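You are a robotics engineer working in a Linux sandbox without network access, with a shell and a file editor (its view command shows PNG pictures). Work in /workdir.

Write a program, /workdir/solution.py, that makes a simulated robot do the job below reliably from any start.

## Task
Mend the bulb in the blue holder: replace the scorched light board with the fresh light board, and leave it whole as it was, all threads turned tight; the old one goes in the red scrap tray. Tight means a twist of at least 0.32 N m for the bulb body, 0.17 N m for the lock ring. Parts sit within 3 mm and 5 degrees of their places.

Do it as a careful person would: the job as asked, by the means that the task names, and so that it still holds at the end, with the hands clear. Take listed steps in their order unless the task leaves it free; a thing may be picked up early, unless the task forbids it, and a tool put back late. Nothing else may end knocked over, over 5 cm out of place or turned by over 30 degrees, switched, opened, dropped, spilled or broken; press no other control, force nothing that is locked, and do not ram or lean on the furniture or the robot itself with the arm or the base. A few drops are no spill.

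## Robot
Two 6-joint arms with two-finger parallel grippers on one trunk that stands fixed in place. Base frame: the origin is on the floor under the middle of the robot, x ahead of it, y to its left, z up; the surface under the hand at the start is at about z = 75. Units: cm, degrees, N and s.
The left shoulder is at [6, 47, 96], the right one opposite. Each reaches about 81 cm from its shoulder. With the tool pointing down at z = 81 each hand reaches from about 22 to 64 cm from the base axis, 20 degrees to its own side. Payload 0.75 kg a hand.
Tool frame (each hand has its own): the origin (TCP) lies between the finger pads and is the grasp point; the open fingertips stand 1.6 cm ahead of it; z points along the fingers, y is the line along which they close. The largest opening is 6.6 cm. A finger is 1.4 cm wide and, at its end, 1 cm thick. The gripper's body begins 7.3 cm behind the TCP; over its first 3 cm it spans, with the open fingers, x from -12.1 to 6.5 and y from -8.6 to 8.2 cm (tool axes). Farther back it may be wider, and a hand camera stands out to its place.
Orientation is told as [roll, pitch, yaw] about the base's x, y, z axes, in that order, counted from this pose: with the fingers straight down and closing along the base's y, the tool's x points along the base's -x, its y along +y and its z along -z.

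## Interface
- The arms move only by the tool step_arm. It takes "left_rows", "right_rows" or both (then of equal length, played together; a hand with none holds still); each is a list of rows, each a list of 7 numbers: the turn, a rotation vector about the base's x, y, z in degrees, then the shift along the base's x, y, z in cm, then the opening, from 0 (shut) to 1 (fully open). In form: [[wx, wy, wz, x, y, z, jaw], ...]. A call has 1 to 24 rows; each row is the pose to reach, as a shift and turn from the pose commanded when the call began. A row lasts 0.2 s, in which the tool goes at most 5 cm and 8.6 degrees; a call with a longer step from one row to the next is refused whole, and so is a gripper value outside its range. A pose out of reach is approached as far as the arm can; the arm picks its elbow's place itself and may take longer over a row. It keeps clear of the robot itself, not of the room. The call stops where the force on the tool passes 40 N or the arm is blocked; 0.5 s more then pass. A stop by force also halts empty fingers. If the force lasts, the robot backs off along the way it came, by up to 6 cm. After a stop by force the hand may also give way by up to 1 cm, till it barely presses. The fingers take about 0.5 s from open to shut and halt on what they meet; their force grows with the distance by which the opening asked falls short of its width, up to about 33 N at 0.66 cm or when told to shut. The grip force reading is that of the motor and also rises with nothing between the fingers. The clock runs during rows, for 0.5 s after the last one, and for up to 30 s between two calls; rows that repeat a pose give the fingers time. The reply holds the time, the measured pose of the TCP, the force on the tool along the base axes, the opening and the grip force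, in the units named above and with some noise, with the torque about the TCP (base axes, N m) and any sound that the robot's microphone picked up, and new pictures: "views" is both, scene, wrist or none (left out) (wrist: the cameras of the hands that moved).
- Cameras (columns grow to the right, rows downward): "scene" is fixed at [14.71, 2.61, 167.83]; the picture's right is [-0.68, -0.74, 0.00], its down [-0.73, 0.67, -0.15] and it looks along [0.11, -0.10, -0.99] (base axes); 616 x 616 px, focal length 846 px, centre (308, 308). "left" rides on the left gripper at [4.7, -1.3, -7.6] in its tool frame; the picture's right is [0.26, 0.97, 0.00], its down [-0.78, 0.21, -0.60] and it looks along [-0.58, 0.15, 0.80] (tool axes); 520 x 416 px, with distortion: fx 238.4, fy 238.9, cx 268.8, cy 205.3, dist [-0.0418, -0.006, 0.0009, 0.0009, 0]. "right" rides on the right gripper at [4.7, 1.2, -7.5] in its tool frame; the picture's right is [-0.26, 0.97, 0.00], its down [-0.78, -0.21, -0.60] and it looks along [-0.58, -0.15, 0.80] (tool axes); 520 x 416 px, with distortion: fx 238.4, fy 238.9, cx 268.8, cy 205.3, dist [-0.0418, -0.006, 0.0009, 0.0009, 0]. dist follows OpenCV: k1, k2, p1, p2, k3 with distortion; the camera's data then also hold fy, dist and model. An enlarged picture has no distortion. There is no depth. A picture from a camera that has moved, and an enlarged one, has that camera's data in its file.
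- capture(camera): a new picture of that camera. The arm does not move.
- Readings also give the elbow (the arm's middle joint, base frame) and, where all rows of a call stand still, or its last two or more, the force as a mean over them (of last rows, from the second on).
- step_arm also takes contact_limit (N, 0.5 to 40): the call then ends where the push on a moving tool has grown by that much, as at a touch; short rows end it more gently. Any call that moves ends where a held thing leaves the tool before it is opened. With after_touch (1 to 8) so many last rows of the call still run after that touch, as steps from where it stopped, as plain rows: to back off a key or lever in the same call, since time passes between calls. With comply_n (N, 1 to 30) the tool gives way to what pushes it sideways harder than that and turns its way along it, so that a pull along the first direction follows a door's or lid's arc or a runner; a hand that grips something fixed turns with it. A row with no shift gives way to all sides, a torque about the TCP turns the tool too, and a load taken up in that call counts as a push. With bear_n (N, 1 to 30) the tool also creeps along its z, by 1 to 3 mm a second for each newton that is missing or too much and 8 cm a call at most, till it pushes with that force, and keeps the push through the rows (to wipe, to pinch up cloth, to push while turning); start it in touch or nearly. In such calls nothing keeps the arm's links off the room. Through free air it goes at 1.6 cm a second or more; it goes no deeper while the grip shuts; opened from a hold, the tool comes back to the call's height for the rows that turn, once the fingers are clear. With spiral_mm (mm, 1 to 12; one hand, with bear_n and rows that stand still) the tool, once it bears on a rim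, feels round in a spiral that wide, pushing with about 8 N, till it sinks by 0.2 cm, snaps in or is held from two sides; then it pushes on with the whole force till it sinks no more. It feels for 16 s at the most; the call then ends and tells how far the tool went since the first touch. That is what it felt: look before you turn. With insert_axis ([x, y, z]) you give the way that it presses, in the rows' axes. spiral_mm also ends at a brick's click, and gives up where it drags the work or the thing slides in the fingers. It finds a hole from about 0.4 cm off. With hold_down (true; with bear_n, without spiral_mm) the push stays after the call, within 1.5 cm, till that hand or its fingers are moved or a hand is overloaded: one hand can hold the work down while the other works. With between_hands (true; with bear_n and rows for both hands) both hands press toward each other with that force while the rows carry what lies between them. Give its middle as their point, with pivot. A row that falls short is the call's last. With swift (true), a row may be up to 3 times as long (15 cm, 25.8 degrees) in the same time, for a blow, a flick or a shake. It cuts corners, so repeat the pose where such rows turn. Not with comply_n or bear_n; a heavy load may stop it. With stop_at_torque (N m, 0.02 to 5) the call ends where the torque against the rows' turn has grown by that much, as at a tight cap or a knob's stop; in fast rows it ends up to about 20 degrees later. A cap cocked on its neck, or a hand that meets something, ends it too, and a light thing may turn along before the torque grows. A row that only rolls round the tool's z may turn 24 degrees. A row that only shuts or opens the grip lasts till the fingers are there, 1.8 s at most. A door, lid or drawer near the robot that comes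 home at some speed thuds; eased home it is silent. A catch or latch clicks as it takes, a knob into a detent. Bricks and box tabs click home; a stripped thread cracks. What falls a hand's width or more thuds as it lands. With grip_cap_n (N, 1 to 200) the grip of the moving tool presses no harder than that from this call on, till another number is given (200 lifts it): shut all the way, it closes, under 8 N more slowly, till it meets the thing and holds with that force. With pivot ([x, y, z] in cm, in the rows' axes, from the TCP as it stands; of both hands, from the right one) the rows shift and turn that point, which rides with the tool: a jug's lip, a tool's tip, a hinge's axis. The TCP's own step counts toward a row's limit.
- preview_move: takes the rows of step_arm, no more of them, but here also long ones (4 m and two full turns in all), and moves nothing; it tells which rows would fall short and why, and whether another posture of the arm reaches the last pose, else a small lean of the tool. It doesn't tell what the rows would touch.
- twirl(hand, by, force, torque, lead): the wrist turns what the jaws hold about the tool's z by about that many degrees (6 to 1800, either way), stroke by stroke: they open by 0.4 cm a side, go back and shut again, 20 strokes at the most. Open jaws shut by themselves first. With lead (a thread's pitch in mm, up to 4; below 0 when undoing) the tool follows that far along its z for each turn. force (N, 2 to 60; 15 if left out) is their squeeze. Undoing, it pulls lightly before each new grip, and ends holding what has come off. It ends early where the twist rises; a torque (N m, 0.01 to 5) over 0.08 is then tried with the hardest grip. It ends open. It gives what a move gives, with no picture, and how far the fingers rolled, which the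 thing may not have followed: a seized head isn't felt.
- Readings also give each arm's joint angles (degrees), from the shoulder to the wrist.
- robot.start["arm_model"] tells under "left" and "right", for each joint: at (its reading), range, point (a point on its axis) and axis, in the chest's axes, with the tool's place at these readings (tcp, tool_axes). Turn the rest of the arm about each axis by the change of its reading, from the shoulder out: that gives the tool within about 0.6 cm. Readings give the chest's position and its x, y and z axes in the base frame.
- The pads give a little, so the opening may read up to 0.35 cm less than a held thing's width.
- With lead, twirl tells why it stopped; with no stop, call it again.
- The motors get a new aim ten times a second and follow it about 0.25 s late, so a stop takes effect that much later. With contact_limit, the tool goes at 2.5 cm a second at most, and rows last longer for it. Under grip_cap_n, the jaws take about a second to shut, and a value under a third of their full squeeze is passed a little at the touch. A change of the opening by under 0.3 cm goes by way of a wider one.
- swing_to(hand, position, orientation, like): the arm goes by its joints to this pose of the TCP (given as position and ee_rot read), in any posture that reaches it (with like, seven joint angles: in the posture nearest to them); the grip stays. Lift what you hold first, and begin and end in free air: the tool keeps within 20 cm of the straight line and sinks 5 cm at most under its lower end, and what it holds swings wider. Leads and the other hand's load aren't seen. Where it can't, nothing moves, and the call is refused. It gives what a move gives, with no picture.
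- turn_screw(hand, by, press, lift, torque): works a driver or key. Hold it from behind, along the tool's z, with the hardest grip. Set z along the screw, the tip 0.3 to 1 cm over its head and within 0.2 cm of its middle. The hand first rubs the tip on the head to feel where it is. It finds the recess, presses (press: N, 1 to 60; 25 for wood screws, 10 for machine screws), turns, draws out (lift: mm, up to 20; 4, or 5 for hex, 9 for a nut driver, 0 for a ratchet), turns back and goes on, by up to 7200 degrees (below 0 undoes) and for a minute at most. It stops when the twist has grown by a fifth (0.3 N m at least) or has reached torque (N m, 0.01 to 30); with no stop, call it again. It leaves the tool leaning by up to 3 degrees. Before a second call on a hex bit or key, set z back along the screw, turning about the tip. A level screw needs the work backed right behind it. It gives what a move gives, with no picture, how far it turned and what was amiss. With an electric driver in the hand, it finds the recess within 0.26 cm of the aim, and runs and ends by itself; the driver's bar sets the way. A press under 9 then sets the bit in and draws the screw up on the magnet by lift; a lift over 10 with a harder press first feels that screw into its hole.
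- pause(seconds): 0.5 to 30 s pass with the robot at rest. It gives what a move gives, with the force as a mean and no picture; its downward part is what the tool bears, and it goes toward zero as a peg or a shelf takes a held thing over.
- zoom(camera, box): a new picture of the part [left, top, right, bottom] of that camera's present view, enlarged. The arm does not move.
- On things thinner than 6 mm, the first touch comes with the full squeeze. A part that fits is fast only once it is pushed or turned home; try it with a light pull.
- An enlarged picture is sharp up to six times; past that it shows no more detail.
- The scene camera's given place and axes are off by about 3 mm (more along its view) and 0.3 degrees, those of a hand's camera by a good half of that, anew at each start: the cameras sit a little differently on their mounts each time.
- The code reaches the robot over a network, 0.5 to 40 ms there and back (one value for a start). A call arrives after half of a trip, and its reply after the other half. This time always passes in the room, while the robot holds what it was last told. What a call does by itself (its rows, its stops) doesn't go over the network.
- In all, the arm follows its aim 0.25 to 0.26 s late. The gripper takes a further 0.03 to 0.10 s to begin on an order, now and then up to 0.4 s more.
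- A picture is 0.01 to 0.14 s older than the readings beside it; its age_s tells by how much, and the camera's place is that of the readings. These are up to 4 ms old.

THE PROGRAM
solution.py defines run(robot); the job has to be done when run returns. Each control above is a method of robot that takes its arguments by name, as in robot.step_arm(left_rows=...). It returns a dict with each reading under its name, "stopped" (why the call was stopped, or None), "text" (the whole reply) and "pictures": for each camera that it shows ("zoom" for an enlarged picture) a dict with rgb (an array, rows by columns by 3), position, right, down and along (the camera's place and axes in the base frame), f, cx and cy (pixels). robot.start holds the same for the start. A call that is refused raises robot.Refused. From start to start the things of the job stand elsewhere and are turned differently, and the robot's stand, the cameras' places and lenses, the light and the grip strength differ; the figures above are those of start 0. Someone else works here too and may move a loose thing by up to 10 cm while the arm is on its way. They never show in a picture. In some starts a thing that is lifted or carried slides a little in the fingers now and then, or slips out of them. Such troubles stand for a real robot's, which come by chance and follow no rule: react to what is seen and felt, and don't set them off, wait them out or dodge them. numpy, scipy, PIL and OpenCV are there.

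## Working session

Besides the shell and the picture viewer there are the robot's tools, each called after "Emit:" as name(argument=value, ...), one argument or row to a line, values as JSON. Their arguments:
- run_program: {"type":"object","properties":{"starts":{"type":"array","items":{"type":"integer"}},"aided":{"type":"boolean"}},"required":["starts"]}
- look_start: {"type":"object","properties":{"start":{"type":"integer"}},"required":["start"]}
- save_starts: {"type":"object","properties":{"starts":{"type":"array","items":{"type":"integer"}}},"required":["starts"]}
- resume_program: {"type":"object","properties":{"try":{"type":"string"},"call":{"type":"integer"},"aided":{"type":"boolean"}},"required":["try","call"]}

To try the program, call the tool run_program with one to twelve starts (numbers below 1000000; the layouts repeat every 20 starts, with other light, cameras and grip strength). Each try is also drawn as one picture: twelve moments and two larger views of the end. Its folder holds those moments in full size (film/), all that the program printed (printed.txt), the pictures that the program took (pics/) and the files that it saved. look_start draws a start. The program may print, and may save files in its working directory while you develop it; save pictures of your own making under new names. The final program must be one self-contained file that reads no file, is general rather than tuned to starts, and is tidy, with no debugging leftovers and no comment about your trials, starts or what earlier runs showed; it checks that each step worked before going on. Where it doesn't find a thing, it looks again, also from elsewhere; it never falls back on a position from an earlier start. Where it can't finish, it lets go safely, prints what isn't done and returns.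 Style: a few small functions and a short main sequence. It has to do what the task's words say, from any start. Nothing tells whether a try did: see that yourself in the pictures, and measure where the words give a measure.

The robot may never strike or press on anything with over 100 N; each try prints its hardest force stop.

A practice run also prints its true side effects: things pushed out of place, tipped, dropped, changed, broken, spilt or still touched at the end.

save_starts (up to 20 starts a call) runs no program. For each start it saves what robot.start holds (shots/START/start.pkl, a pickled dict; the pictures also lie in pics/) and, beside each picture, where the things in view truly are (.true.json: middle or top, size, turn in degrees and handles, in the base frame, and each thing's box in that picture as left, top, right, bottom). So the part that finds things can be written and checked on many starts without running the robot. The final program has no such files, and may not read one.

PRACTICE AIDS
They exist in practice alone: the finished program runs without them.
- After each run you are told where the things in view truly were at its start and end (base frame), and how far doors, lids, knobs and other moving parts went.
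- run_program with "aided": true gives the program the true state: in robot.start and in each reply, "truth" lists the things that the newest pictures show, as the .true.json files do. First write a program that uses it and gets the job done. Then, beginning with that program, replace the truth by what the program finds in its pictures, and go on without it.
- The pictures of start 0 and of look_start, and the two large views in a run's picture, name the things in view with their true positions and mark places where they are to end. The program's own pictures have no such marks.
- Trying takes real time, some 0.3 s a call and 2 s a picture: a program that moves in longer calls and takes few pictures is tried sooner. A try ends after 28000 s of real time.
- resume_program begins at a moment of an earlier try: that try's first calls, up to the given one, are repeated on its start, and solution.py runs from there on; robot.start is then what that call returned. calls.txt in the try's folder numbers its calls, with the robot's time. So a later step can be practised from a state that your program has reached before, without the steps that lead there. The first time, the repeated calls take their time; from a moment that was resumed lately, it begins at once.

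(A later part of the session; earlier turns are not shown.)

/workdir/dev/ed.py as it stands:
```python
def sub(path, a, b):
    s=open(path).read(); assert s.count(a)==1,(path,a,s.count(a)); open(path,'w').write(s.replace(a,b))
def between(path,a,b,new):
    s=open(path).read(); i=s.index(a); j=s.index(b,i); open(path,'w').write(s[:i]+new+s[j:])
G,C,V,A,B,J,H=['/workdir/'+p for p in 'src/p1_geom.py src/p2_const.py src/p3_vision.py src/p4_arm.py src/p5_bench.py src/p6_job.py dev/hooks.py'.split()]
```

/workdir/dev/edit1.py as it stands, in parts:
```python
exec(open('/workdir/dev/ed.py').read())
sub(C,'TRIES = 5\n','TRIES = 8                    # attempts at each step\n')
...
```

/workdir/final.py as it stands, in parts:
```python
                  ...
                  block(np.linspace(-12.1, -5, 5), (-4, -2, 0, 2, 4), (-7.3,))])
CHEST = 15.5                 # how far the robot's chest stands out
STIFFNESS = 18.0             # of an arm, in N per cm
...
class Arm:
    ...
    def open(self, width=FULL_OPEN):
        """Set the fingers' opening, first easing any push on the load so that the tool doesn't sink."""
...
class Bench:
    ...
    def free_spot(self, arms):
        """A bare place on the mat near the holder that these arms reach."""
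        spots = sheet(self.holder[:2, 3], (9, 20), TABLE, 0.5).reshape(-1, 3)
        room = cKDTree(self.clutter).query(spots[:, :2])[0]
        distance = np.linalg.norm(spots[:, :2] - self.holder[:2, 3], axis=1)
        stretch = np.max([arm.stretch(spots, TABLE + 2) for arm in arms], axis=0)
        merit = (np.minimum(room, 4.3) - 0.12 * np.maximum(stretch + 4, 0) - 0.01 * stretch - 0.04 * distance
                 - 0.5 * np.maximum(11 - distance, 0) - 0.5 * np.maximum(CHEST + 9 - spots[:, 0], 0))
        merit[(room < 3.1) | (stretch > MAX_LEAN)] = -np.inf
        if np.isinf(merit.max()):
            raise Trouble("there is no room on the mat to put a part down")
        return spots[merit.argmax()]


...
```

```bash
cd /workdir && cp final.py old/final_ctx5.py && cat dev/hooks.py && cat dev/stats.py && cat dev/mk.sh && ls runs | tail -30
```

```text
# ======== DEV HOOKS
import pickle, sys, traceback
np.set_printoptions(precision=2, suppress=True, linewidth=200, legacy='1.25')
LOG=[]; G={'depth':0,'t':0,'n':0,'truth':{}}
OUT=open('log.txt','w')
def say(*a): print('%3d %5.0f '%(G['n'],G['t'])+' '*G['depth']+' '.join(str(x) for x in a),file=OUT,flush=True)
def short(x):
    if isinstance(x,np.ndarray) and x.shape==(4,4): return '%s t%.1f'%(x[:3,3],tilt(x))
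    if isinstance(x,Part): return x.name
    if isinstance(x,Arm): return x.side
    if isinstance(x,(float,np.floating)): return '%.2f'%x
    if isinstance(x,(Bench,View,SceneCamera)): return ''
    if isinstance(x,(list,tuple)): return '['+' '.join(short(y) for y in x)+']'
    return str(x)
def truth(part):
    k={'dome':'milky dome','lock ring':'lock ring','scorched board':'scorched light board','fresh board':'fresh light board','scrap tray':'red scrap tray'}[part.name]
    t=G['truth'].get(k); h={'dome':2.1,'lock ring':.7,'scrap tray':1.1}.get(part.name,1.08)
    return '' if not t else 'TRUE %s t%s y%s (%d)'%(np.array(t['centre'])-(0,0,h),t['tilt'],t['yaw'],t['n']-G['n'])
def state(a): return 'tool %s tw%.0f F%s Mz%.2f w%.2f'%(short(a.tool),a.twist,a.sense('ft_force'),a.sense('moment')[2],a.width)
def trace(owner,name,after=None,enter=True):
    f=owner[name] if isinstance(owner,dict) else getattr(owner,name)
    def g(*a,**k):
        if enter: say('>',name,*[short(x) for x in a]); G['depth']+=1
        try: r=f(*a,**k)
        finally: G['depth']-=enter
        if after or r is not None: say('<',name,*([] if enter else [short(x) for x in a[:2]]),'=',short(r),after(r,*a,**k) if after else '')
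        return r
    owner.__setitem__(name,g) if isinstance(owner,dict) else setattr(owner,name,g)
class Spy:
    def __init__(s,r): s.r=r; s.start=r.start; s.Refused=r.Refused
    def __getattr__(s,n):
        def f(**k):
            try: r=getattr(s.r,n)(**k)
            except s.Refused as e: say('REFUSED',n,e); raise
            G['n']+=1; G['t']=r.get('t',G['t'])
            for t in r.get('truth',[]):
                if 'centre' in t: G['truth'][t['name']]=dict(t,n=G['n'])
            if r.get('heard'): say('HEARD',r['heard'])
            if r.get('stopped'): say('STOP',r['stopped'][:95])
            if 'short' in r['text']: say('TEXT',[l for l in r['text'].split('\n') if 'short' in l][0][:200])
            return r
        return f
_fit=fit
def fit(view,model,guess,spread,reach,rough=0.):
    f,s=_fit(view,model,guess,spread,reach,rough); G['shares']=np.array(s); G['fit']=f
    who=sys._getframe(1).f_code.co_name
    LOG.append(dict(n=G['n'],who=who,png=cv2.imencode('.png',view.rgb)[1] if not LOG or LOG[-1]['n']!=G['n'] else None,blind=np.packbits(view.blind),camera=view.camera.copy(),focal=view.focal,centre=view.centre,guess=guess,spread=spread,reach=reach,fit=f,shares=s,
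        model=next((p.name for p in (DOME,RING,FRESH,TRAY) if p.model is model),'ringtop' if model is RING_TOP else 'bulb%d'%len(model)),shapes=model,truth={k:v for k,v in G['truth'].items() if v['n']==G['n']}))
    if who=='calibrate' and min(s)<.7: say('cal fit',gap(guess,f),np.array(s))
    return f,s
D=globals()
for n in 'take_off scrap press_in screw_on park fetch set_down tighten recover'.split():
    if n in D: trace(D,n)
STEPS=[(n,D[f.__name__],*r) for n,f,*r in STEPS]
def _mi(s,m): Exception.__init__(s,m); say('MISHAP',m); print(G['n'],m)
Mishap.__init__=_mi
trace(D,'calibrate',lambda r,b,a:'error %s mount %s'%(a.error,gap(np.linalg.inv(a.home)@View(a.robot.start['pictures'][a.side]).camera,a.mount)),False)
trace(Bench,'realign',lambda r,b,a:'%s %s'%(gap(b.holder,G['fit'])[:3],G['shares']),False)
_best=best
def best(fits):
    f,s=_best(fits); G['shares']=np.array(s); G['fit']=f; return f,s
_grip=Arm.grip
def grip(a,*x):
    t=a.tool; r=_grip(a,*x); g=gap(t,a.tool)
    if length(g[:3])>.15: say('grip moved',g)
    return r
Arm.grip=grip
_open=Arm.open
def open_(a,*x):
    t=a.tool; r=_open(a,*x); g=gap(t,a.tool)
    if length(g[:3])>.2: say('open moved',g)
    return r
Arm.open=open_
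trace(D,'feel_height',lambda r,b,a:'error %s'%a.error,False)
trace(D,'locate',lambda r,v,p,g:'%s %s %s'%('' if r is not None else short(G['fit']),G['shares'],truth(p)),False)
trace(Bench,'on_bulb',lambda r,b,p:'fit %s %s %s'%(gap(b.seat(p,0),G['fit']),G['shares'],truth(p)),False)
trace(D,'take_hold',lambda r,b,a,p,*x,**k:state(a)+' '+truth(p),False)
trace(Bench,'find_holder',lambda r,b:short(b.holder)+' yaw %.1f'%heading(b.holder),False)
trace(Bench,'search')
trace(Bench,'free_spot',lambda r,b,arms:'room %.1f stretch %s'%(cKDTree(b.clutter).query(r[:2])[0],[round(float(a.stretch(r,77)),1) for a in arms]),False)
trace(Arm,'check_load',lambda r,a:'held %s %s -> %s %s'%(gap(a.load.in_hand,a.held),[round(e['shares'][-1],2) for e in LOG[-3:]],short(a.tool@a.held),truth(a.load)),False)
def stepped(name):
    f=getattr(Arm,name)
    def g(a,*x):
        G['steps']=[]; r=f(a,*x); say(name,short(x),r,len(G['steps']),' '.join(G['steps'][-7:]),'|',state(a),truth(a.load) if a.load else ''); return r
    setattr(Arm,name,g)
stepped('lower'); stepped('pull')
_shift=Arm.shift
def shift(a,step,pace=2.5):
    r=_shift(a,step,pace)
    if G.get('goal') is not None: m=a.way_to(G['goal']); G['miss'].append('(%.0f %.0f %.0f|%.1f)'%(*(100*m[:3]),length(m[3:])))
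    G.setdefault('steps',[]).append('%.2f:%.0f'%(a.tool[2,3]%10,a.sense('ft_force')[2]))
    return r
Arm.shift=shift
_settle=Arm.settle
def settle(a,goal,within=.1,pace=2.):
    G['miss']=[]; G['goal']=goal
    try: _settle(a,goal,within,pace)
    finally: G['goal']=None
    if len(G['miss'])>VERB: say('settle',within,' '.join(G['miss']))
Arm.settle=settle
VERB=3
_play=Arm.play
TR=open('trace.txt','w')
def play(a,steps,**o):
    try: return _play(a,steps,**o)
    finally: print(G['n'],a.side[0],sys._getframe(1).f_code.co_name,len(steps),'step',steps[-1],'tool',a.tool[:3,3],'q',a.joints,'lag',a.lag,'F',a.sense('ft_force'),'w',a.width,file=TR); TR.flush()
Arm.play=play
_roll=Arm.roll
def roll(a,angle,*x,**o):
    t=a.tool; r=_roll(a,angle,*x,**o)
    if a.load is RING and a.tool[2,3]<87.5 and (abs(angle)>25 or a.sense('moment')[2]>.3): say('roll %.0f'%angle,state(a),truth(RING),'' if G['truth'].get('bulb body',{}).get('yaw',-90)==-90 else 'BODY %s'%G['truth']['bulb body']['yaw'])
    elif not a.load and a.tool[2,3]<87.5 and length(gap(t,a.tool)[:3])>.25: say('rollback moved',gap(t,a.tool)[:3])
    return r
Arm.roll=roll
_run=run
def run(robot):
    try: _run(Spy(robot))
    except Exception: traceback.print_exc(file=sys.stdout)
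    pickle.dump(LOG,open('log.pkl','wb'))
    say('END')
import sys,glob,re
for d in sorted(sum((glob.glob(f'/workdir/runs/{p}*/log.txt') for p in sys.argv[1:]),[])):
    L=[re.sub(r' +',' ',l.strip()).replace('[ ','[').replace(' ]',']') for l in open(d)]
    out=[]
    for i,l in enumerate(L):
        if 'snap]' in l: m=re.search(r'(True|False) (\d+).*F\[\S+ \S+ (\S+)\]',l); out.append('snap n%s F%s'%(m[2],m[3]))
        if '< tighten' in l:
            p=[x for x in L[:i] if ' roll ' in x][-1]; out.append('tight %s %s'%(re.search(r'tw\S+',p)[0],re.search(r'Mz\S+',p)[0]))
        if 'check_load' in l:
            h=[float(x) for x in re.search(r'held \[(.*?)\]',l)[1].split()]
            if abs(h[2])>.45 or abs(h[0])>.3 or abs(h[4])>4: out.append('held@%s(%.1f %.1f %.0f)'%(l.split()[0],h[0],h[2],h[4]))
        if 'MISHAP' in l: out.append('\n   '+(L[i-1][:130] if 'locate' in L[i-1] or 'on_bulb' in L[i-1] else l)+'\n   ')
        if 'BODY' in l and not any('BODY' in o for o in out): out.append(l[l.index('BODY'):])
        if ('TEXT' in l and not any('TEXT' in o for o in out[-1:])) or 'STOP' in l or 'REFUS' in l: out.append(l[:70])
    print(d.split('/')[-2],'strokes',sum('take_hold' in l for l in L),'|',' | '.join(out))
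cd /workdir; cat src/p*.py > final.py; cat final.py dev/hooks.py > solution.py; python3 -c "import ast;ast.parse(open('solution.py').read())"
029_start6
030_start2
030_start3
030_start6
030_start8
031_start6
032_start11
032_start18
032_start19
032_start2
032_start6
032_start7
033_start0
033_start1
033_start10
033_start11
033_start18
033_start4
033_start5
033_start9
034_start12
034_start13
034_start14
034_start15
034_start16
034_start17
034_start22
034_start26
034_start27
034_start38
```

```bash
cd /workdir && python3 - <<'E'
exec(open('/workdir/dev/ed.py').read())
sub(C,"CHEST = 15.5                 # how far the robot's chest stands out","CHEST = 16.5                 # how far the robot's chest stands out, with a margin")
sub(B,"CHEST + 9 - spots[:, 0]","CHEST + 10 - spots[:, 0]")
E
sh dev/mk.sh; grep -n "CHEST" final.py; grep -h "find_holder" runs/03[234]*/log.txt | head -30
```

```text
144:CHEST = 16.5                 # how far the robot's chest stands out, with a margin
795:            room = min(np.maximum(beside, hand[:, 2] - self.top).min(), hand[:, 0].min() - CHEST)
809:                 - 0.5 * np.maximum(11 - distance, 0) - 0.5 * np.maximum(CHEST + 10 - spots[:, 0], 0))
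  9    10 < find_holder  = None [45.63 -9.46 84.4 ] t0.0 yaw 0.0
  9    10 < find_holder  = None [40.58  5.08 84.4 ] t0.0 yaw -0.1
  9    10 < find_holder  = None [36.    5.48 84.4 ] t0.0 yaw -0.1
 10    10 < find_holder  = None [40.83  0.38 84.4 ] t0.0 yaw 0.0
 12    10 < find_holder  = None [46.03 -4.54 84.4 ] t0.0 yaw -0.2
 10    10 < find_holder  = None [46.44 -4.8  84.4 ] t0.0 yaw -0.2
  9     9 < find_holder  = None [36.15 -5.18 84.4 ] t0.0 yaw -0.1
  9    10 < find_holder  = None [35.91  0.26 84.4 ] t0.0 yaw 0.2
  9    10 < find_holder  = None [30.63 -3.93 84.4 ] t0.0 yaw 0.2
  9    10 < find_holder  = None [45.63 -9.46 84.4 ] t0.0 yaw 0.0
  9    12 < find_holder  = None [40.58  5.08 84.4 ] t0.0 yaw -0.1
  9    11 < find_holder  = None [35.84  0.15 84.4 ] t0.0 yaw -0.3
 10    11 < find_holder  = None [35.88 -4.34 84.4 ] t0.0 yaw -0.1
 15    11 < find_holder  = None [35.98  0.19 84.4 ] t0.0 yaw -0.0
  9    10 < find_holder  = None [31.35 -9.08 84.4 ] t0.0 yaw 0.0
  9     9 < find_holder  = None [31.27 -4.33 84.4 ] t0.0 yaw -0.0
  9    10 < find_holder  = None [31.62 -9.55 84.4 ] t0.0 yaw -0.1
 10    10 < find_holder  = None [36.08  0.73 84.4 ] t0.0 yaw 0.2
 12    10 < find_holder  = None [41.3  -9.36 84.4 ] t0.0 yaw -0.4
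  9     9 < find_holder  = None [30.6  -4.72 84.4 ] t0.0 yaw -0.2
  9     9 < find_holder  = None [40.37 -0.04 84.4 ] t0.0 yaw -0.1
 10    10 < find_holder  = None [46.12 -4.15 84.4 ] t0.0 yaw -0.1
  9    10 < find_holder  = None [45.9  -5.14 84.4 ] t0.0 yaw -0.1
 11    10 < find_holder  = None [41.35  5.55 84.4 ] t0.0 yaw -0.0
```

Emit:
run_program(
  starts=[100,101,102,103,104,105,106,107,108,109,110,113],
  aided=true,
)

```text
start 100: the program ran to its end; ended at 383 s after 403 calls; force stops 0; side effects: none; picture: runs/035_start100/film.png
truly, at the start (base frame, cm): bulb body middle [36.0, -4.5, 80.8], turned -90.0 degrees; fresh light board middle [33.1, -18.3, 76.1], turned 46.0 degrees; milky dome middle [36.0, -4.5, 86.6], turned -90.0 degrees; red scrap tray top [39.3, 11.3, 75.4], turned -108.0 degrees; red scrap tray middle [39.3, 11.3, 76.1], turned -108.0 degrees; iron strip switch middle [53.6, -2.5, 78.1], turned to -12.0 degrees (shut -12.0, open 12.0); short stand iron plug middle [53.7, -8.0, 80.1], turned 90.0 degrees; empty bulb housing middle [60.1, 22.8, 76.9], turned 71.0 degrees; spring stand iron plug middle [53.7, -14.0, 80.1], turned 90.0 degrees; worn green sponge middle [66.8, 3.8, 78.0]; teal sponge middle [69.7, 11.4, 78.3]; spring stand iron cord middle [67.1, -4.8, 78.0]; bottle cap middle [76.6, 10.8, 91.3], turned -90.0 degrees
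truly, at the end (base frame, cm): bulb body middle [36.0, -4.5, 80.8], turned -90.0 degrees; fresh light board middle [36.0, -4.5, 85.0], turned 102.0 degrees; milky dome middle [36.0, -4.5, 86.6], turned -90.0 degrees; scorched light board middle [38.7, 11.1, 76.5], turned -75.0 degrees; red scrap tray top [39.0, 11.1, 75.4], turned -108.0 degrees; red scrap tray middle [39.0, 11.1, 76.1], turned -108.0 degrees; red probe lead middle [55.5, 56.2, 75.3]; spring stand iron plug middle [53.7, -14.0, 80.1], turned 90.0 degrees
truly, parts that move: iron strip switch turns from -12 (shut) to 12 (open) degrees: -12 at the start, -12 to -12 on the way, -12 at the end

start 101: the program ran to its end; ended at 393 s after 396 calls; force stops 0; side effects: none; picture: runs/035_start101/film.png
truly, at the start (base frame, cm): bulb body middle [36.0, 0.5, 80.8], turned -90.0 degrees; fresh light board middle [29.1, -9.0, 76.1], turned 176.0 degrees; milky dome middle [36.0, 0.5, 86.6], turned -90.0 degrees; red scrap tray top [32.4, 12.2, 75.4], turned -72.0 degrees; red scrap tray middle [32.4, 12.2, 76.1], turned -72.0 degrees; spring stand iron plug middle [53.7, -9.0, 80.1], turned 90.0 degrees; short stand iron plug middle [53.7, -3.0, 80.1], turned 90.0 degrees; iron strip switch middle [53.6, 2.5, 78.1], turned to -12.0 degrees (shut -12.0, open 12.0); empty bulb housing middle [60.0, 27.8, 76.9], turned 71.0 degrees
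truly, at the end (base frame, cm): bulb body middle [36.0, 0.5, 80.8], turned -90.0 degrees; fresh light board middle [36.0, 0.5, 85.0], turned -45.0 degrees; milky dome middle [36.0, 0.5, 86.6], turned -89.0 degrees; scorched light board middle [32.6, 12.8, 76.5], turned -72.0 degrees; red scrap tray top [32.5, 12.5, 75.4], turned -72.0 degrees; red scrap tray middle [32.5, 12.5, 76.1], turned -72.0 degrees; empty bulb housing middle [60.0, 27.8, 76.9], turned 71.0 degrees
truly, parts that move: iron strip switch turns from -12 (shut) to 12 (open) degrees: -12 at the start, -12 to -12 on the way, -12 at the end

start 102: the program ran to its end; ended at 418 s after 427 calls; force stops 0; side effects: none; picture: runs/035_start102/film.png
truly, at the start (base frame, cm): bulb body middle [41.0, 0.5, 80.8], turned -90.0 degrees; fresh light board middle [35.1, 12.9, 76.1], turned 75.0 degrees; milky dome middle [41.0, 0.5, 86.6], turned -90.0 degrees; red scrap tray top [49.4, 16.0, 75.4], turned -77.0 degrees; red scrap tray middle [49.4, 16.0, 76.1], turned -77.0 degrees; iron strip switch middle [58.6, 2.5, 78.1], turned to -12.0 degrees (shut -12.0, open 12.0); short stand iron plug middle [58.7, -3.0, 80.1], turned 90.0 degrees; empty bulb housing middle [65.0, 27.8, 76.9], turned 71.0 degrees; spring stand iron plug middle [58.7, -9.0, 80.1], turned 90.0 degrees; worn green sponge middle [71.8, 8.8, 78.0]; teal sponge middle [74.7, 16.4, 78.3]; desoldering pump middle [70.6, 37.5, 76.3], turned -173.0 degrees
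truly, at the end (base frame, cm): bulb body middle [41.0, 0.5, 80.8], turned -90.0 degrees; fresh light board middle [41.0, 0.5, 85.0], turned 132.0 degrees; milky dome middle [41.0, 0.5, 86.6], turned 159.0 degrees; scorched light board middle [49.5, 15.8, 76.5], turned -82.0 degrees; red scrap tray top [49.4, 16.0, 75.4], turned -77.0 degrees; red scrap tray middle [49.4, 16.0, 76.1], turned -77.0 degrees
truly, parts that move: iron strip switch turns from -12 (shut) to 12 (open) degrees: -12 at the start, -12 to -12 on the way, -12 at the end

start 103: the program ran to its end; ended at 449 s after 480 calls; force stops 0; side effects: none; picture: runs/035_start103/film.png
truly, at the start (base frame, cm): bulb body middle [31.0, -4.5, 80.8], turned -90.0 degrees; fresh light board middle [33.5, -14.2, 76.1], turned 108.0 degrees; milky dome middle [31.0, -4.5, 86.6], turned -90.0 degrees; red scrap tray top [35.5, 10.0, 75.4], turned -97.0 degrees; red scrap tray middle [35.5, 10.0, 76.1], turned -97.0 degrees; spring stand iron plug middle [48.7, -14.0, 80.1], turned 90.0 degrees; short stand iron plug middle [48.7, -8.0, 80.1], turned 90.0 degrees; iron strip switch middle [48.6, -2.5, 78.1], turned to -12.0 degrees (shut -12.0, open 12.0); empty bulb housing middle [55.1, 22.8, 76.9], turned 71.0 degrees; worn green sponge middle [61.8, 3.8, 78.0]; bottle cap middle [71.6, 10.8, 91.3], turned -90.0 degrees; teal sponge middle [64.7, 11.4, 78.3]; flux brush middle [64.1, -8.9, 77.0], turned -85.0 degrees; spring stand iron cord middle [62.1, -4.8, 78.0]; short stand iron cord middle [63.1, -6.3, 77.1]; spare bulb diffuser middle [69.5, -8.0, 78.3], turned -90.0 degrees
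truly, at the end (base frame, cm): bulb body middle [31.0, -4.5, 80.8], turned -90.0 degrees; fresh light board middle [31.0, -4.5, 85.0], turned -152.0 degrees; milky dome middle [31.0, -4.5, 86.6], turned -77.0 degrees; scorched light board middle [36.2, 10.5, 76.5], turned -88.0 degrees; red scrap tray top [35.6, 10.2, 75.4], turned -97.0 degrees; tweezers middle [47.9, 47.2, 75.5], turned 76.0 degrees; tweezer leaf middle [48.2, 45.9, 75.4], turned to -0.0 degrees (shut 0.0, open 4.0); red probe lead middle [50.5, 56.2, 75.3]; spring stand iron plug middle [48.7, -14.0, 80.1], turned 90.0 degrees; red scrap tray middle [35.6, 10.2, 76.1], turned -97.0 degrees; empty bulb housing middle [55.1, 22.8, 76.9], turned 71.0 degrees; desoldering pump middle [60.6, 32.5, 76.3], turned -173.0 degrees; short stand iron plug middle [48.7, -8.0, 80.1], turned 90.0 degrees; thread seal tape spool middle [61.1, 52.0, 76.3], turned -90.0 degrees
truly, parts that move: iron strip switch turns from -12 (shut) to 12 (open) degrees: -12 at the start, -12 to -12 on the way, -12 at the end; tweezer leaf turns from 0 (shut) to 4 (open) degrees: -0 at the start, -0 to -0 on the way, -0 at the end
420 the dome isn't where it was

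start 104: the program ran to its end; ended at 402 s after 415 calls; force stops 0; side effects: none; picture: runs/035_start104/film.png
truly, at the start (base frame, cm): bulb body middle [36.0, 0.5, 80.8], turned -90.0 degrees; fresh light board middle [35.4, -10.9, 76.1], turned -175.0 degrees; milky dome middle [36.0, 0.5, 86.6], turned -90.0 degrees; red scrap tray top [30.6, 15.4, 75.4], turned -105.0 degrees; red scrap tray middle [30.6, 15.4, 76.1], turned -105.0 degrees; spring stand iron plug middle [53.7, -9.0, 80.1], turned 90.0 degrees; short stand iron plug middle [53.7, -3.0, 80.1], turned 90.0 degrees; iron strip switch middle [53.6, 2.5, 78.1], turned to -12.0 degrees (shut -12.0, open 12.0)
truly, at the end (base frame, cm): bulb body middle [36.0, 0.5, 80.8], turned -90.0 degrees; fresh light board middle [36.0, 0.5, 85.0], turned -69.0 degrees; milky dome middle [36.0, 0.5, 86.6], turned -88.0 degrees; scorched light board middle [30.6, 15.2, 76.5], turned -44.0 degrees; red scrap tray top [30.6, 15.4, 75.4], turned -105.0 degrees; red scrap tray middle [30.6, 15.4, 76.1], turned -105.0 degrees; tweezers middle [52.9, 52.2, 75.5], turned 76.0 degrees; tweezer leaf middle [53.1, 50.9, 75.4], turned to -0.0 degrees (shut 0.0, open 4.0); empty bulb housing middle [60.0, 27.8, 76.9], turned 71.0 degrees; red probe lead middle [55.5, 61.2, 75.3]
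truly, parts that move: iron strip switch turns from -12 (shut) to 12 (open) degrees: -12 at the start, -12 to -12 on the way, -12 at the end; tweezer leaf turns from 0 (shut) to 4 (open) degrees: -0 at the start, -0 to -0 on the way, -0 at the end

start 105: the program ran to its end; ended at 395 s after 404 calls; force stops 0; side effects: none; picture: runs/035_start105/film.png
truly, at the start (base frame, cm): bulb body middle [36.0, -4.5, 80.8], turned -90.0 degrees; fresh light board middle [35.7, -14.9, 76.1], turned 31.0 degrees; milky dome middle [36.0, -4.5, 86.6], turned -90.0 degrees; red scrap tray top [35.1, 14.6, 75.4], turned -64.0 degrees; red scrap tray middle [35.1, 14.6, 76.1], turned -64.0 degrees; iron strip switch middle [53.6, -2.5, 78.1], turned to -12.0 degrees (shut -12.0, open 12.0); short stand iron plug middle [53.7, -8.0, 80.1], turned 90.0 degrees; empty bulb housing middle [60.1, 22.8, 76.9], turned 71.0 degrees; spring stand iron plug middle [53.7, -14.0, 80.1], turned 90.0 degrees; worn green sponge middle [66.8, 3.8, 78.0]; teal sponge middle [69.7, 11.4, 78.3]; spring stand iron cord middle [67.1, -4.8, 78.0]; bottle cap middle [76.6, 10.8, 91.3], turned -90.0 degrees; desoldering pump middle [65.6, 32.5, 76.3], turned -173.0 degrees
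truly, at the end (base frame, cm): bulb body middle [36.0, -4.5, 80.8], turned -90.0 degrees; fresh light board middle [36.0, -4.5, 85.0], turned 139.0 degrees; milky dome middle [36.0, -4.5, 86.6], turned -179.0 degrees; scorched light board middle [34.7, 14.1, 76.5], turned -70.0 degrees; red scrap tray top [34.7, 14.3, 75.4], turned -64.0 degrees; red scrap tray middle [34.7, 14.3, 76.1], turned -64.0 degrees; red test probe middle [59.4, 54.6, 75.5], turned 97.0 degrees
truly, parts that move: iron strip switch turns from -12 (shut) to 12 (open) degrees: -12 at the start, -12 to -12 on the way, -12 at the end

start 106: the program ran to its end; ended at 456 s after 467 calls; force stops 0; side effects: none; picture: runs/035_start106/film.png
truly, at the start (base frame, cm): fresh light board middle [45.5, -20.4, 76.1], turned -33.0 degrees; milky dome middle [46.0, -4.5, 86.6], turned -90.0 degrees; red scrap tray top [43.9, 11.6, 75.4], turned -75.0 degrees; red scrap tray middle [43.9, 11.6, 76.1], turned -75.0 degrees; iron strip switch middle [63.6, -2.5, 78.1], turned to -12.0 degrees (shut -12.0, open 12.0); short stand iron plug middle [63.7, -8.0, 80.1], turned 90.0 degrees; spring stand iron plug middle [63.7, -14.0, 80.1], turned 90.0 degrees
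truly, at the end (base frame, cm): bulb body middle [46.0, -4.5, 80.8], turned -90.0 degrees; fresh light board middle [46.0, -4.5, 85.0], turned -31.0 degrees; milky dome middle [46.0, -4.5, 86.6], turned -96.0 degrees; scorched light board middle [43.9, 11.6, 76.5], turned 27.0 degrees; red scrap tray top [44.0, 11.5, 75.4], turned -75.0 degrees; red scrap tray middle [44.0, 11.5, 76.1], turned -75.0 degrees
truly, parts that move: iron strip switch turns from -12 (shut) to 12 (open) degrees: -12 at the start, -12 to -12 on the way, -12 at the end; tweezer leaf turns from 0 (shut) to 4 (open) degrees: -0 at the start, -0 to -0 on the way, -0 at the end

start 107: the program ran to its end; ended at 445 s after 456 calls; force stops 0; side effects: none; picture: runs/035_start107/film.png
truly, at the start (base frame, cm): fresh light board middle [46.9, -18.6, 76.1], turned 16.0 degrees; milky dome middle [46.0, -4.5, 86.6], turned -90.0 degrees; red scrap tray top [42.9, 12.1, 75.4], turned -55.0 degrees; red scrap tray middle [42.9, 12.1, 76.1], turned -55.0 degrees; spring stand iron plug middle [63.7, -14.0, 80.1], turned 90.0 degrees
truly, at the end (base frame, cm): bulb body middle [46.0, -4.5, 80.8], turned -90.0 degrees; milky dome middle [46.0, -4.5, 86.6], turned -90.0 degrees; scorched light board middle [42.8, 11.9, 76.5], turned 53.0 degrees; red scrap tray top [42.9, 12.1, 75.4], turned -55.0 degrees; red scrap tray middle [42.9, 12.1, 76.1], turned -55.0 degrees
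truly, parts that move: iron strip switch turns from -12 (shut) to 12 (open) degrees: -12 at the start, -12 to -12 on the way, -12 at the end

start 108: the program ran to its end; ended at 376 s after 398 calls; force stops 0; side effects: none; picture: runs/035_start108/film.png
truly, at the start (base frame, cm): bulb body middle [36.0, -9.5, 80.8], turned -90.0 degrees; fresh light board middle [44.6, -9.2, 76.1], turned 28.0 degrees; milky dome middle [36.0, -9.5, 86.6], turned -90.0 degrees; red scrap tray top [36.6, 2.6, 75.4], turned -14.0 degrees; red scrap tray middle [36.6, 2.6, 76.1], turned -14.0 degrees; spring stand iron plug middle [53.7, -19.0, 80.1], turned 90.0 degrees; short stand iron plug middle [53.7, -13.0, 80.1], turned 90.0 degrees; iron strip switch middle [53.6, -7.5, 78.1], turned to -12.0 degrees (shut -12.0, open 12.0); empty bulb housing middle [60.1, 17.8, 76.9], turned 71.0 degrees; worn green sponge middle [66.8, -1.2, 78.0]; teal sponge middle [69.7, 6.4, 78.3]; bottle cap middle [76.6, 5.8, 91.3], turned -90.0 degrees; desoldering pump middle [65.6, 27.5, 76.3], turned -173.0 degrees; spring stand iron cord middle [67.1, -9.8, 78.0]
truly, at the end (base frame, cm): bulb body middle [36.0, -9.5, 80.8], turned -90.0 degrees; fresh light board middle [36.0, -9.5, 85.0], turned 38.0 degrees; milky dome middle [36.0, -9.5, 86.6], turned -90.0 degrees; scorched light board middle [36.7, 2.7, 76.5], turned -53.0 degrees; red scrap tray top [36.7, 2.8, 75.4], turned -14.0 degrees; spring stand iron plug middle [53.7, -19.0, 80.1], turned 90.0 degrees; red test probe middle [59.4, 49.6, 75.5], turned 97.0 degrees; short stand iron plug middle [53.7, -13.0, 80.1], turned 90.0 degrees
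truly, parts that move: iron strip switch turns from -12 (shut) to 12 (open) degrees: -12 at the start, -12 to -12 on the way, -12 at the end

start 109: the program ran to its end; ended at 448 s after 450 calls; force stops 0; side effects: none; picture: runs/035_start109/film.png
truly, at the start (base frame, cm): bulb body middle [36.0, 0.5, 80.8], turned -90.0 degrees; fresh light board middle [31.9, -14.2, 76.1], turned 42.0 degrees; milky dome middle [36.0, 0.5, 86.6], turned -90.0 degrees; red scrap tray top [42.8, 16.4, 75.4], turned -90.0 degrees; red scrap tray middle [42.8, 16.4, 76.1], turned -90.0 degrees; spring stand iron plug middle [53.7, -9.0, 80.1], turned 90.0 degrees; short stand iron plug middle [53.7, -3.0, 80.1], turned 90.0 degrees; iron strip switch middle [53.6, 2.5, 78.1], turned to -12.0 degrees (shut -12.0, open 12.0); empty bulb housing middle [60.1, 27.8, 76.9], turned 71.0 degrees; worn green sponge middle [66.8, 8.8, 78.0]; spring stand iron cord middle [67.1, 0.2, 78.0]; teal sponge middle [69.7, 16.4, 78.3]; short stand iron cord middle [68.1, -1.3, 77.1]; flux brush middle [69.1, -3.9, 77.0], turned -85.0 degrees; bottle cap middle [76.6, 15.8, 91.3], turned -90.0 degrees
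truly, at the end (base frame, cm): bulb body middle [36.0, 0.5, 80.8], turned -90.0 degrees; fresh light board middle [36.0, 0.5, 85.0], turned 119.0 degrees; milky dome middle [36.0, 0.5, 86.6], turned -90.0 degrees; scorched light board middle [42.4, 15.8, 76.5], turned -64.0 degrees; red scrap tray top [42.6, 16.0, 75.4], turned -90.0 degrees; tweezers middle [52.9, 52.2, 75.5], turned 76.0 degrees; tweezer leaf middle [53.2, 50.9, 75.4], turned to -0.0 degrees (shut 0.0, open 4.0); red scrap tray middle [42.6, 16.0, 76.1], turned -90.0 degrees; empty bulb housing middle [60.1, 27.8, 76.9], turned 71.0 degrees; red probe lead middle [55.5, 61.2, 75.3]; desoldering pump middle [65.6, 37.5, 76.3], turned -173.0 degrees
truly, parts that move: iron strip switch turns from -12 (shut) to 12 (open) degrees: -12 at the start, -12 to -12 on the way, -12 at the end; tweezer leaf turns from 0 (shut) to 4 (open) degrees: -0 at the start, -0 to -0 on the way, -0 at the end
262 the lock ring isn't where it was

start 110: the program ran to its end; ended at 412 s after 439 calls; force stops 0; side effects: none; picture: runs/035_start110/film.png
truly, at the start (base frame, cm): bulb body middle [31.0, -4.5, 80.8], turned -90.0 degrees; fresh light board middle [28.2, -15.2, 76.1], turned 88.0 degrees; milky dome middle [31.0, -4.5, 86.6], turned -90.0 degrees; red scrap tray top [27.9, 10.5, 75.4], turned -63.0 degrees; spring stand iron plug middle [48.7, -14.0, 80.1], turned 90.0 degrees; red scrap tray middle [27.9, 10.5, 76.1], turned -63.0 degrees; short stand iron plug middle [48.7, -8.0, 80.1], turned 90.0 degrees; iron strip switch middle [48.6, -2.5, 78.1], turned to -12.0 degrees (shut -12.0, open 12.0); spring stand iron cord middle [62.1, -4.8, 78.0]; flux brush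 middle [64.1, -8.9, 77.0], turned -85.0 degrees; short stand iron cord middle [63.1, -6.3, 77.1]; empty bulb housing middle [55.0, 22.8, 76.9], turned 71.0 degrees; worn green sponge middle [61.8, 3.8, 78.0]; spare bulb diffuser middle [69.5, -8.0, 78.3], turned -90.0 degrees
truly, at the end (base frame, cm): bulb body middle [31.0, -4.5, 80.8], turned -90.0 degrees; fresh light board middle [31.0, -4.5, 85.0], turned -148.0 degrees; milky dome middle [31.0, -4.5, 86.6], turned -89.0 degrees; scorched light board middle [28.0, 10.9, 76.5], turned -61.0 degrees; red scrap tray top [28.0, 10.8, 75.4], turned -63.0 degrees; tweezers middle [47.9, 47.2, 75.5], turned 76.0 degrees; tweezer leaf middle [48.1, 45.9, 75.4], turned to -0.0 degrees (shut 0.0, open 4.0); red probe lead middle [50.5, 56.2, 75.3]; spring stand iron plug middle [48.7, -14.0, 80.1], turned 90.0 degrees; red scrap tray middle [28.0, 10.8, 76.1], turned -63.0 degrees; empty bulb housing middle [55.0, 22.8, 76.9], turned 71.0 degrees; desoldering pump middle [60.6, 32.5, 76.3], turned -173.0 degrees; thread seal tape spool middle [61.1, 52.0, 76.3], turned -90.0 degrees; short stand iron plug middle [48.7, -8.0, 80.1], turned 90.0 degrees
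truly, parts that move: iron strip switch turns from -12 (shut) to 12 (open) degrees: -12 at the start, -12 to -12 on the way, -12 at the end; tweezer leaf turns from 0 (shut) to 4 (open) degrees: -0 at the start, -0 to -0 on the way, -0 at the end

start 113: the program ran to its end; ended at 421 s after 446 calls; force stops 0; side effects: none; picture: runs/035_start113/film.png
truly, at the start (base frame, cm): bulb body middle [31.0, -4.5, 80.8], turned -90.0 degrees; fresh light board middle [27.7, -20.8, 76.1], turned -152.0 degrees; milky dome middle [31.0, -4.5, 86.6], turned -90.0 degrees; red scrap tray top [28.2, 9.7, 75.4], turned -65.0 degrees; red scrap tray middle [28.2, 9.7, 76.1], turned -65.0 degrees; iron strip switch middle [48.6, -2.5, 78.1], turned to -12.0 degrees (shut -12.0, open 12.0); short stand iron plug middle [48.7, -8.0, 80.1], turned 90.0 degrees; spring stand iron plug middle [48.7, -14.0, 80.1], turned 90.0 degrees; empty bulb housing middle [55.1, 22.8, 76.9], turned 71.0 degrees; worn green sponge middle [61.8, 3.8, 78.0]; spring stand iron cord middle [62.1, -4.8, 78.0]; teal sponge middle [64.7, 11.4, 78.3]; bottle cap middle [71.6, 10.8, 91.3], turned -90.0 degrees; short stand iron cord middle [63.1, -6.3, 77.1]; spare led board middle [67.0, -0.1, 79.3], turned -93.0 degrees; flux brush middle [64.1, -8.9, 77.0], turned -85.0 degrees
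truly, at the end (base frame, cm): bulb body middle [31.0, -4.5, 80.8], turned -90.0 degrees; fresh light board middle [31.0, -4.5, 85.0], turned -121.0 degrees; milky dome middle [31.0, -4.5, 86.6], turned -137.0 degrees; scorched light board middle [28.4, 10.1, 76.5], turned -79.0 degrees; red scrap tray top [28.1, 9.7, 75.4], turned -65.0 degrees; tweezers middle [47.9, 47.2, 75.5], turned 76.0 degrees; tweezer leaf middle [48.2, 45.9, 75.4], turned to -0.0 degrees (shut 0.0, open 4.0); red probe lead middle [50.5, 56.2, 75.3]; spring stand iron plug middle [48.7, -14.0, 80.1], turned 90.0 degrees; red scrap tray middle [28.1, 9.7, 76.1], turned -65.0 degrees; empty bulb housing middle [55.1, 22.8, 76.9], turned 71.0 degrees; desoldering pump middle [60.6, 32.5, 76.3], turned -173.0 degrees; thread seal tape spool middle [61.1, 52.0, 76.3], turned -90.0 degrees; short stand iron plug middle [48.7, -8.0, 80.1], turned 90.0 degrees; amber screwdriver middle [61.4, 59.3, 75.7], turned -151.0 degrees
truly, parts that move: iron strip switch turns from -12 (shut) to 12 (open) degrees: -12 at the start, -12 to -12 on the way, -12 at the end; tweezer leaf turns from 0 (shut) to 4 (open) degrees: -0 at the start, -0 to -0 on the way, -0 at the end
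Stopped: the scorched board is nowhere to be seen. Not done: see that the scorched board still lies in the tray.
```

```bash
cd /workdir && python3 dev/stats.py 035; tail -32 runs/035_start113/log.txt | cut -c1-220; grep -n "on_bulb" runs/035_start107/log.txt | cut -c1-220
```

```text
035_start100 strokes 8 | held@193(0.0 -0.4 6) | snap n4 F3.7 | tight tw129 Mz0.62 | snap n7 F14.1
035_start101 strokes 8 | snap n3 F3.4 | tight tw110 Mz0.64 | snap n5 F13.6
035_start102 strokes 8 | snap n3 F2.5 | tight tw106 Mz0.73 | 375 369 TEXT left hand out of reach, approached as far as the arm can: | snap n4 F12.
035_start103 strokes 8 | snap n4 F2.9 | tight tw96 Mz0.60 | 
   420 396 < locate dome = None [26.55 -13.83 75.16] t0.0 [0.03] TRUE [23.2 -14.4 75.] t0 y-135.0 (0)
    | snap n4 F14.1
035_start104 strokes 8 | held@156(-0.2 0.5 1) | snap n4 F6.2 | tight tw124 Mz0.67 | snap n6 F13.8
035_start105 strokes 8 | snap n4 F3.8 | tight tw115 Mz0.85 | snap n4 F12.
035_start106 strokes 8 | snap n4 F9.2 | tight tw130 Mz0.68 | snap n4 F11.7
035_start107 strokes 8 | snap n3 F2.4 | tight tw102 Mz0.62 | snap n7 F15.4
035_start108 strokes 8 | snap n3 F3.8 | tight tw115 Mz0.73 | snap n5 F14.6
035_start109 strokes 8 | snap n4 F6.1 | 
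   262 268 < locate lock ring = None [36.54 -11.73 74.99] t1.1 [0. 0.02] TRUE [34.9 -18.5 75.] t0 y-163.0 (0)
    | tight tw104 Mz0.75 | snap n6 F14.
035_start110 strokes 8 | snap n3 F1.9 | 308 300 STOP stopped in row 21 (right hand): the torque grew by the am | tight tw104 Mz0.69 | snap n4 F12.1
035_start113 strokes 8 | held@188(-0.1 0.8 2) | snap n4 F4.2 | tight tw116 Mz0.60 | snap n5 F17.
394   377   < locate  scorched board = None [49.7  -3.79 75.19] t2.1 [0.13 0.28] TRUE [28.4  10.1  75.42] t0 y-79.0 (-4)
395   377   < locate  scorched board = None [49.11 10.87 74.99] t0.5 [0.16 0.21] TRUE [28.4  10.1  75.42] t0 y-79.0 (-5)
396   377   < locate  scorched board = None [ 41.46 -11.84  75.01] t0.4 [0.04 0.27] TRUE [28.4  10.1  75.42] t0 y-79.0 (-6)
397   377   < locate  scorched board = None [47.21 14.91 75.02] t0.4 [0.31 0.11] TRUE [28.4  10.1  75.42] t0 y-79.0 (-7)
399   383   < realign  right = None [ 0.   -0.05 -0.02] [1.   0.98]
400   383   < on_bulb  scorched board = None fit [-0.02  0.03 -0.   -0.05 -0.03  0.  ] [0.02 0.  ] TRUE [28.4  10.1  75.42] t0 y-79.0 (0)
404   391   < locate  scorched board = [28.61 10.06 75.46] t0.3  [0.93 1.  ] TRUE [28.4  10.1  75.42] t0 y-79.0 (0)
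405   391   < locate  scorched board = None [31.81 -5.24 75.16] t0.4 [0.07 0.35] TRUE [28.4  10.1  75.42] t0 y-79.0 (-1)
406   391   < locate  scorched board = None [48.37 21.43 75.07] t0.2 [0.   0.33] TRUE [28.4  10.1  75.42] t0 y-79.0 (-2)
407   391   < locate  scorched board = None [ 47.71 -33.39  75.27] t1.0 [0.28 0.3 ] TRUE [28.4  10.1  75.42] t0 y-79.0 (-3)
408   391   < locate  scorched board = None [48.99 14.69 75.33] t1.4 [0.12 0.29] TRUE [28.4  10.1  75.42] t0 y-79.0 (-4)
409   391   < locate  scorched board = None [ 47.92 -18.29  75.11] t0.6 [0.37 0.3 ] TRUE [28.4  10.1  75.42] t0 y-79.0 (-5)
410   391   < locate  scorched board = None [ 40.3  -25.33  75.09] t0.4 [0.35 0.23] TRUE [28.4  10.1  75.42] t0 y-79.0 (-6)
411   391   < locate  scorched board = None [47.77 -6.04 74.89] t0.4 [0.18 0.22] TRUE [28.4  10.1  75.42] t0 y-79.0 (-7)
415   395   < locate  scorched board = [28.61 10.01 75.36] t0.4  [0.88 1.  ] TRUE [28.4  10.1  75.42] t0 y-79.0 (0)
416   395   < locate  scorched board = None [48.33  3.33 75.2 ] t0.2 [0.12 0.14] TRUE [28.4  10.1  75.42] t0 y-79.0 (-1)
420   399   < locate  scorched board = [28.71 10.07 75.46] t0.2  [0.89 1.  ] TRUE [28.4  10.1  75.42] t0 y-79.0 (0)
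421   399   < locate  scorched board = None [31.39 -5.11 74.79] t0.8 [0.15 0.26] TRUE [28.4  10.1  75.42] t0 y-79.0 (-1)
426   408   < locate  scorched board = None [47.28  3.78 75.21] t0.6 [0.09 0.3 ] TRUE [28.4  10.1  75.42] t0 y-79.0 (-6)
427   408   < locate  scorched board = None [ 34.06 -30.81  74.95] t0.1 [0.   0.16] TRUE [28.4  10.1  75.42] t0 y-79.0 (-7)
428   408   < locate  scorched board = None [33.44 -6.   74.89] t0.4 [0.14 0.23] TRUE [28.4  10.1  75.42] t0 y-79.0 (-8)
429   408   < locate  scorched board = None [ 41.62 -24.87  74.84] t0.2 [0.18 0.26] TRUE [28.4  10.1  75.42] t0 y-79.0 (-9)
430   408   < locate  scorched board = None [50.02 -1.64 75.27] t1.0 [0.26 0.33] TRUE [28.4  10.1  75.42] t0 y-79.0 (-10)
431   408   < locate  scorched board = None [ 41.02 -10.84  74.92] t0.6 [0.26 0.13] TRUE [28.4  10.1  75.42] t0 y-79.0 (-11)
432   408   < locate  scorched board = None [49.25 -4.98 75.  ] t0.6 [0.27 0.18] TRUE [28.4  10.1  75.42] t0 y-79.0 (-12)
433   408   < locate  scorched board = None [48.65  9.14 75.05] t1.3 [0.13 0.47] TRUE [28.4  10.1  75.42] t0 y-79.0 (-13)
437   412   < locate  scorched board = None [28.01  9.96 75.27] t0.4 [0.64 0.49] TRUE [28.4  10.1  75.42] t0 y-79.0 (0)
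438   412   < locate  scorched board = None [32.9  -6.03 75.36] t1.2 [0.24 0.26] TRUE [28.4  10.1  75.42] t0 y-79.0 (-1)
439   412   < locate  scorched board = None [23.43 -7.52 75.02] t0.0 [0.   0.07] TRUE [28.4  10.1  75.42] t0 y-79.0 (-2)
443   416   < locate  scorched board = None [ 41.17 -12.35  75.09] t0.7 [0.29 0.17] TRUE [28.4  10.1  75.42] t0 y-79.0 (-6)
444   416   < locate  scorched board = None [ 31.87 -20.37  75.  ] t0.0 [0. 0.] TRUE [28.4  10.1  75.42] t0 y-79.0 (-7)
446   421 END
92:296   300  < on_bulb  fresh board = [46.24 -4.35 84.  ] t0.2 fit [-0.03 -0.01  0.05 -0.13  0.12 -0.  ] [0.86 0.85] TRUE [46.   -4.5  83.92] t0 y29.0 (0)
131:409   407  < on_bulb  lock ring = [46.29 -4.31 84.21] t0.5 fit [ 0.03  0.03  0.01 -0.52  0.05  0.  ] [0.94 0.88] TRUE [46.  -4.5 84.2] t0 y139.0 (0)
144:449   440  < on_bulb  dome = [46.17 -4.3  84.49] t2.1 fit [-0.09  0.03  0.04 -1.24  1.64 -0.  ] [0.97] TRUE [46.  -4.5 84.5] t0 y-90.0 (0)
```

```bash
cd /workdir && grep -n "locate  scorched board = \[" runs/035_start113/log.txt | cut -c1-200; cat dev/show.py; python3 dev/show.py 035_start113 390 404 415 420
```

```text
62:203   204  < locate  scorched board = [28.53 10.19 75.26] t0.2  [0.98 1.  ] TRUE [28.4  10.1  75.42] t0 y-79.0 (0)
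127:390   377   < locate  scorched board = [28.57 10.04 74.64] t0.8  [0.81 1.  ] TRUE [28.4  10.1  75.42] t0 y-79.0 (0)
137:404   391   < locate  scorched board = [28.61 10.06 75.46] t0.3  [0.93 1.  ] TRUE [28.4  10.1  75.42] t0 y-79.0 (0)
145:415   395   < locate  scorched board = [28.61 10.01 75.36] t0.4  [0.88 1.  ] TRUE [28.4  10.1  75.42] t0 y-79.0 (0)
147:420   399   < locate  scorched board = [28.71 10.07 75.46] t0.2  [0.89 1.  ] TRUE [28.4  10.1  75.42] t0 y-79.0 (0)
import sys,pickle
exec(open('/workdir/final.py').read())
def mkview(L,e):
    png=next(x['png'] for x in L if x['n']==e['n'] and x['png'] is not None)
    rgb=cv2.imdecode(png,1); c=e['camera']
    v=View(dict(rgb=rgb,position=c[:3,3],right=c[:3,0],down=c[:3,1],along=c[:3,2],f=e['focal'][0],fy=e['focal'][1],cx=e['centre'][0],cy=e['centre'][1]))
    v.blind=np.unpackbits(e['blind'])[:rgb.shape[0]*rgb.shape[1]].reshape(rgb.shape[:2]); return v
def model_of(e):
    return {'dome':DOME.model,'lock ring':RING.model,'fresh board':BOARD,'scrap tray':TRAY.model,'bulb2':WHOLE_BULB[::2],'bulb3':WHOLE_BULB}.get(e['model']) or e.get('shapes')
def draw(v,model,frame,col=(255,0,0),im=None):
    im=v.rgb.copy() if im is None else im; hid=v.blind
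    for sh,t in model:
        p,_=outline(v,frame,sh,hid); hid=hid|v.mask([place(frame,sh)])
        for x,y in v.project(place(frame,p))[::2]: cv2.circle(im,(int(x),int(y)),1,col,-1)
    return im
def sheet_of(ims,cols,out,h=416):
    ims=[cv2.resize(i,(int(h*1.25),h)) if i.shape[0]!=i.shape[1] else cv2.copyMakeBorder(cv2.resize(i,(h,h)),0,0,0,int(h*1.25)-h,0) for i in ims]
    ims+=[ims[0]*0]*(-len(ims)%cols)
    cv2.imwrite(out,np.vstack([np.hstack(ims[i:i+cols]) for i in range(0,len(ims),cols)])[...,::-1])
if __name__=='__main__':
    L=pickle.load(open(f'/workdir/runs/{sys.argv[1]}/log.pkl','rb')); ims=[]
    for n in map(int,sys.argv[2:]):
        es=[e for e in L if e['n']==n]; v=mkview(L,es[0]); im=v.rgb.copy()
        for e in es: im=draw(mkview(L,e),model_of(e),e['fit'],im=im)
        cv2.putText(im,f"{n} {e['who']}",(5,20),0,.6,(0,255,0),2); ims.append(im)
    sheet_of(ims,min(3,len(ims)),'/workdir/pics/show.png')
```

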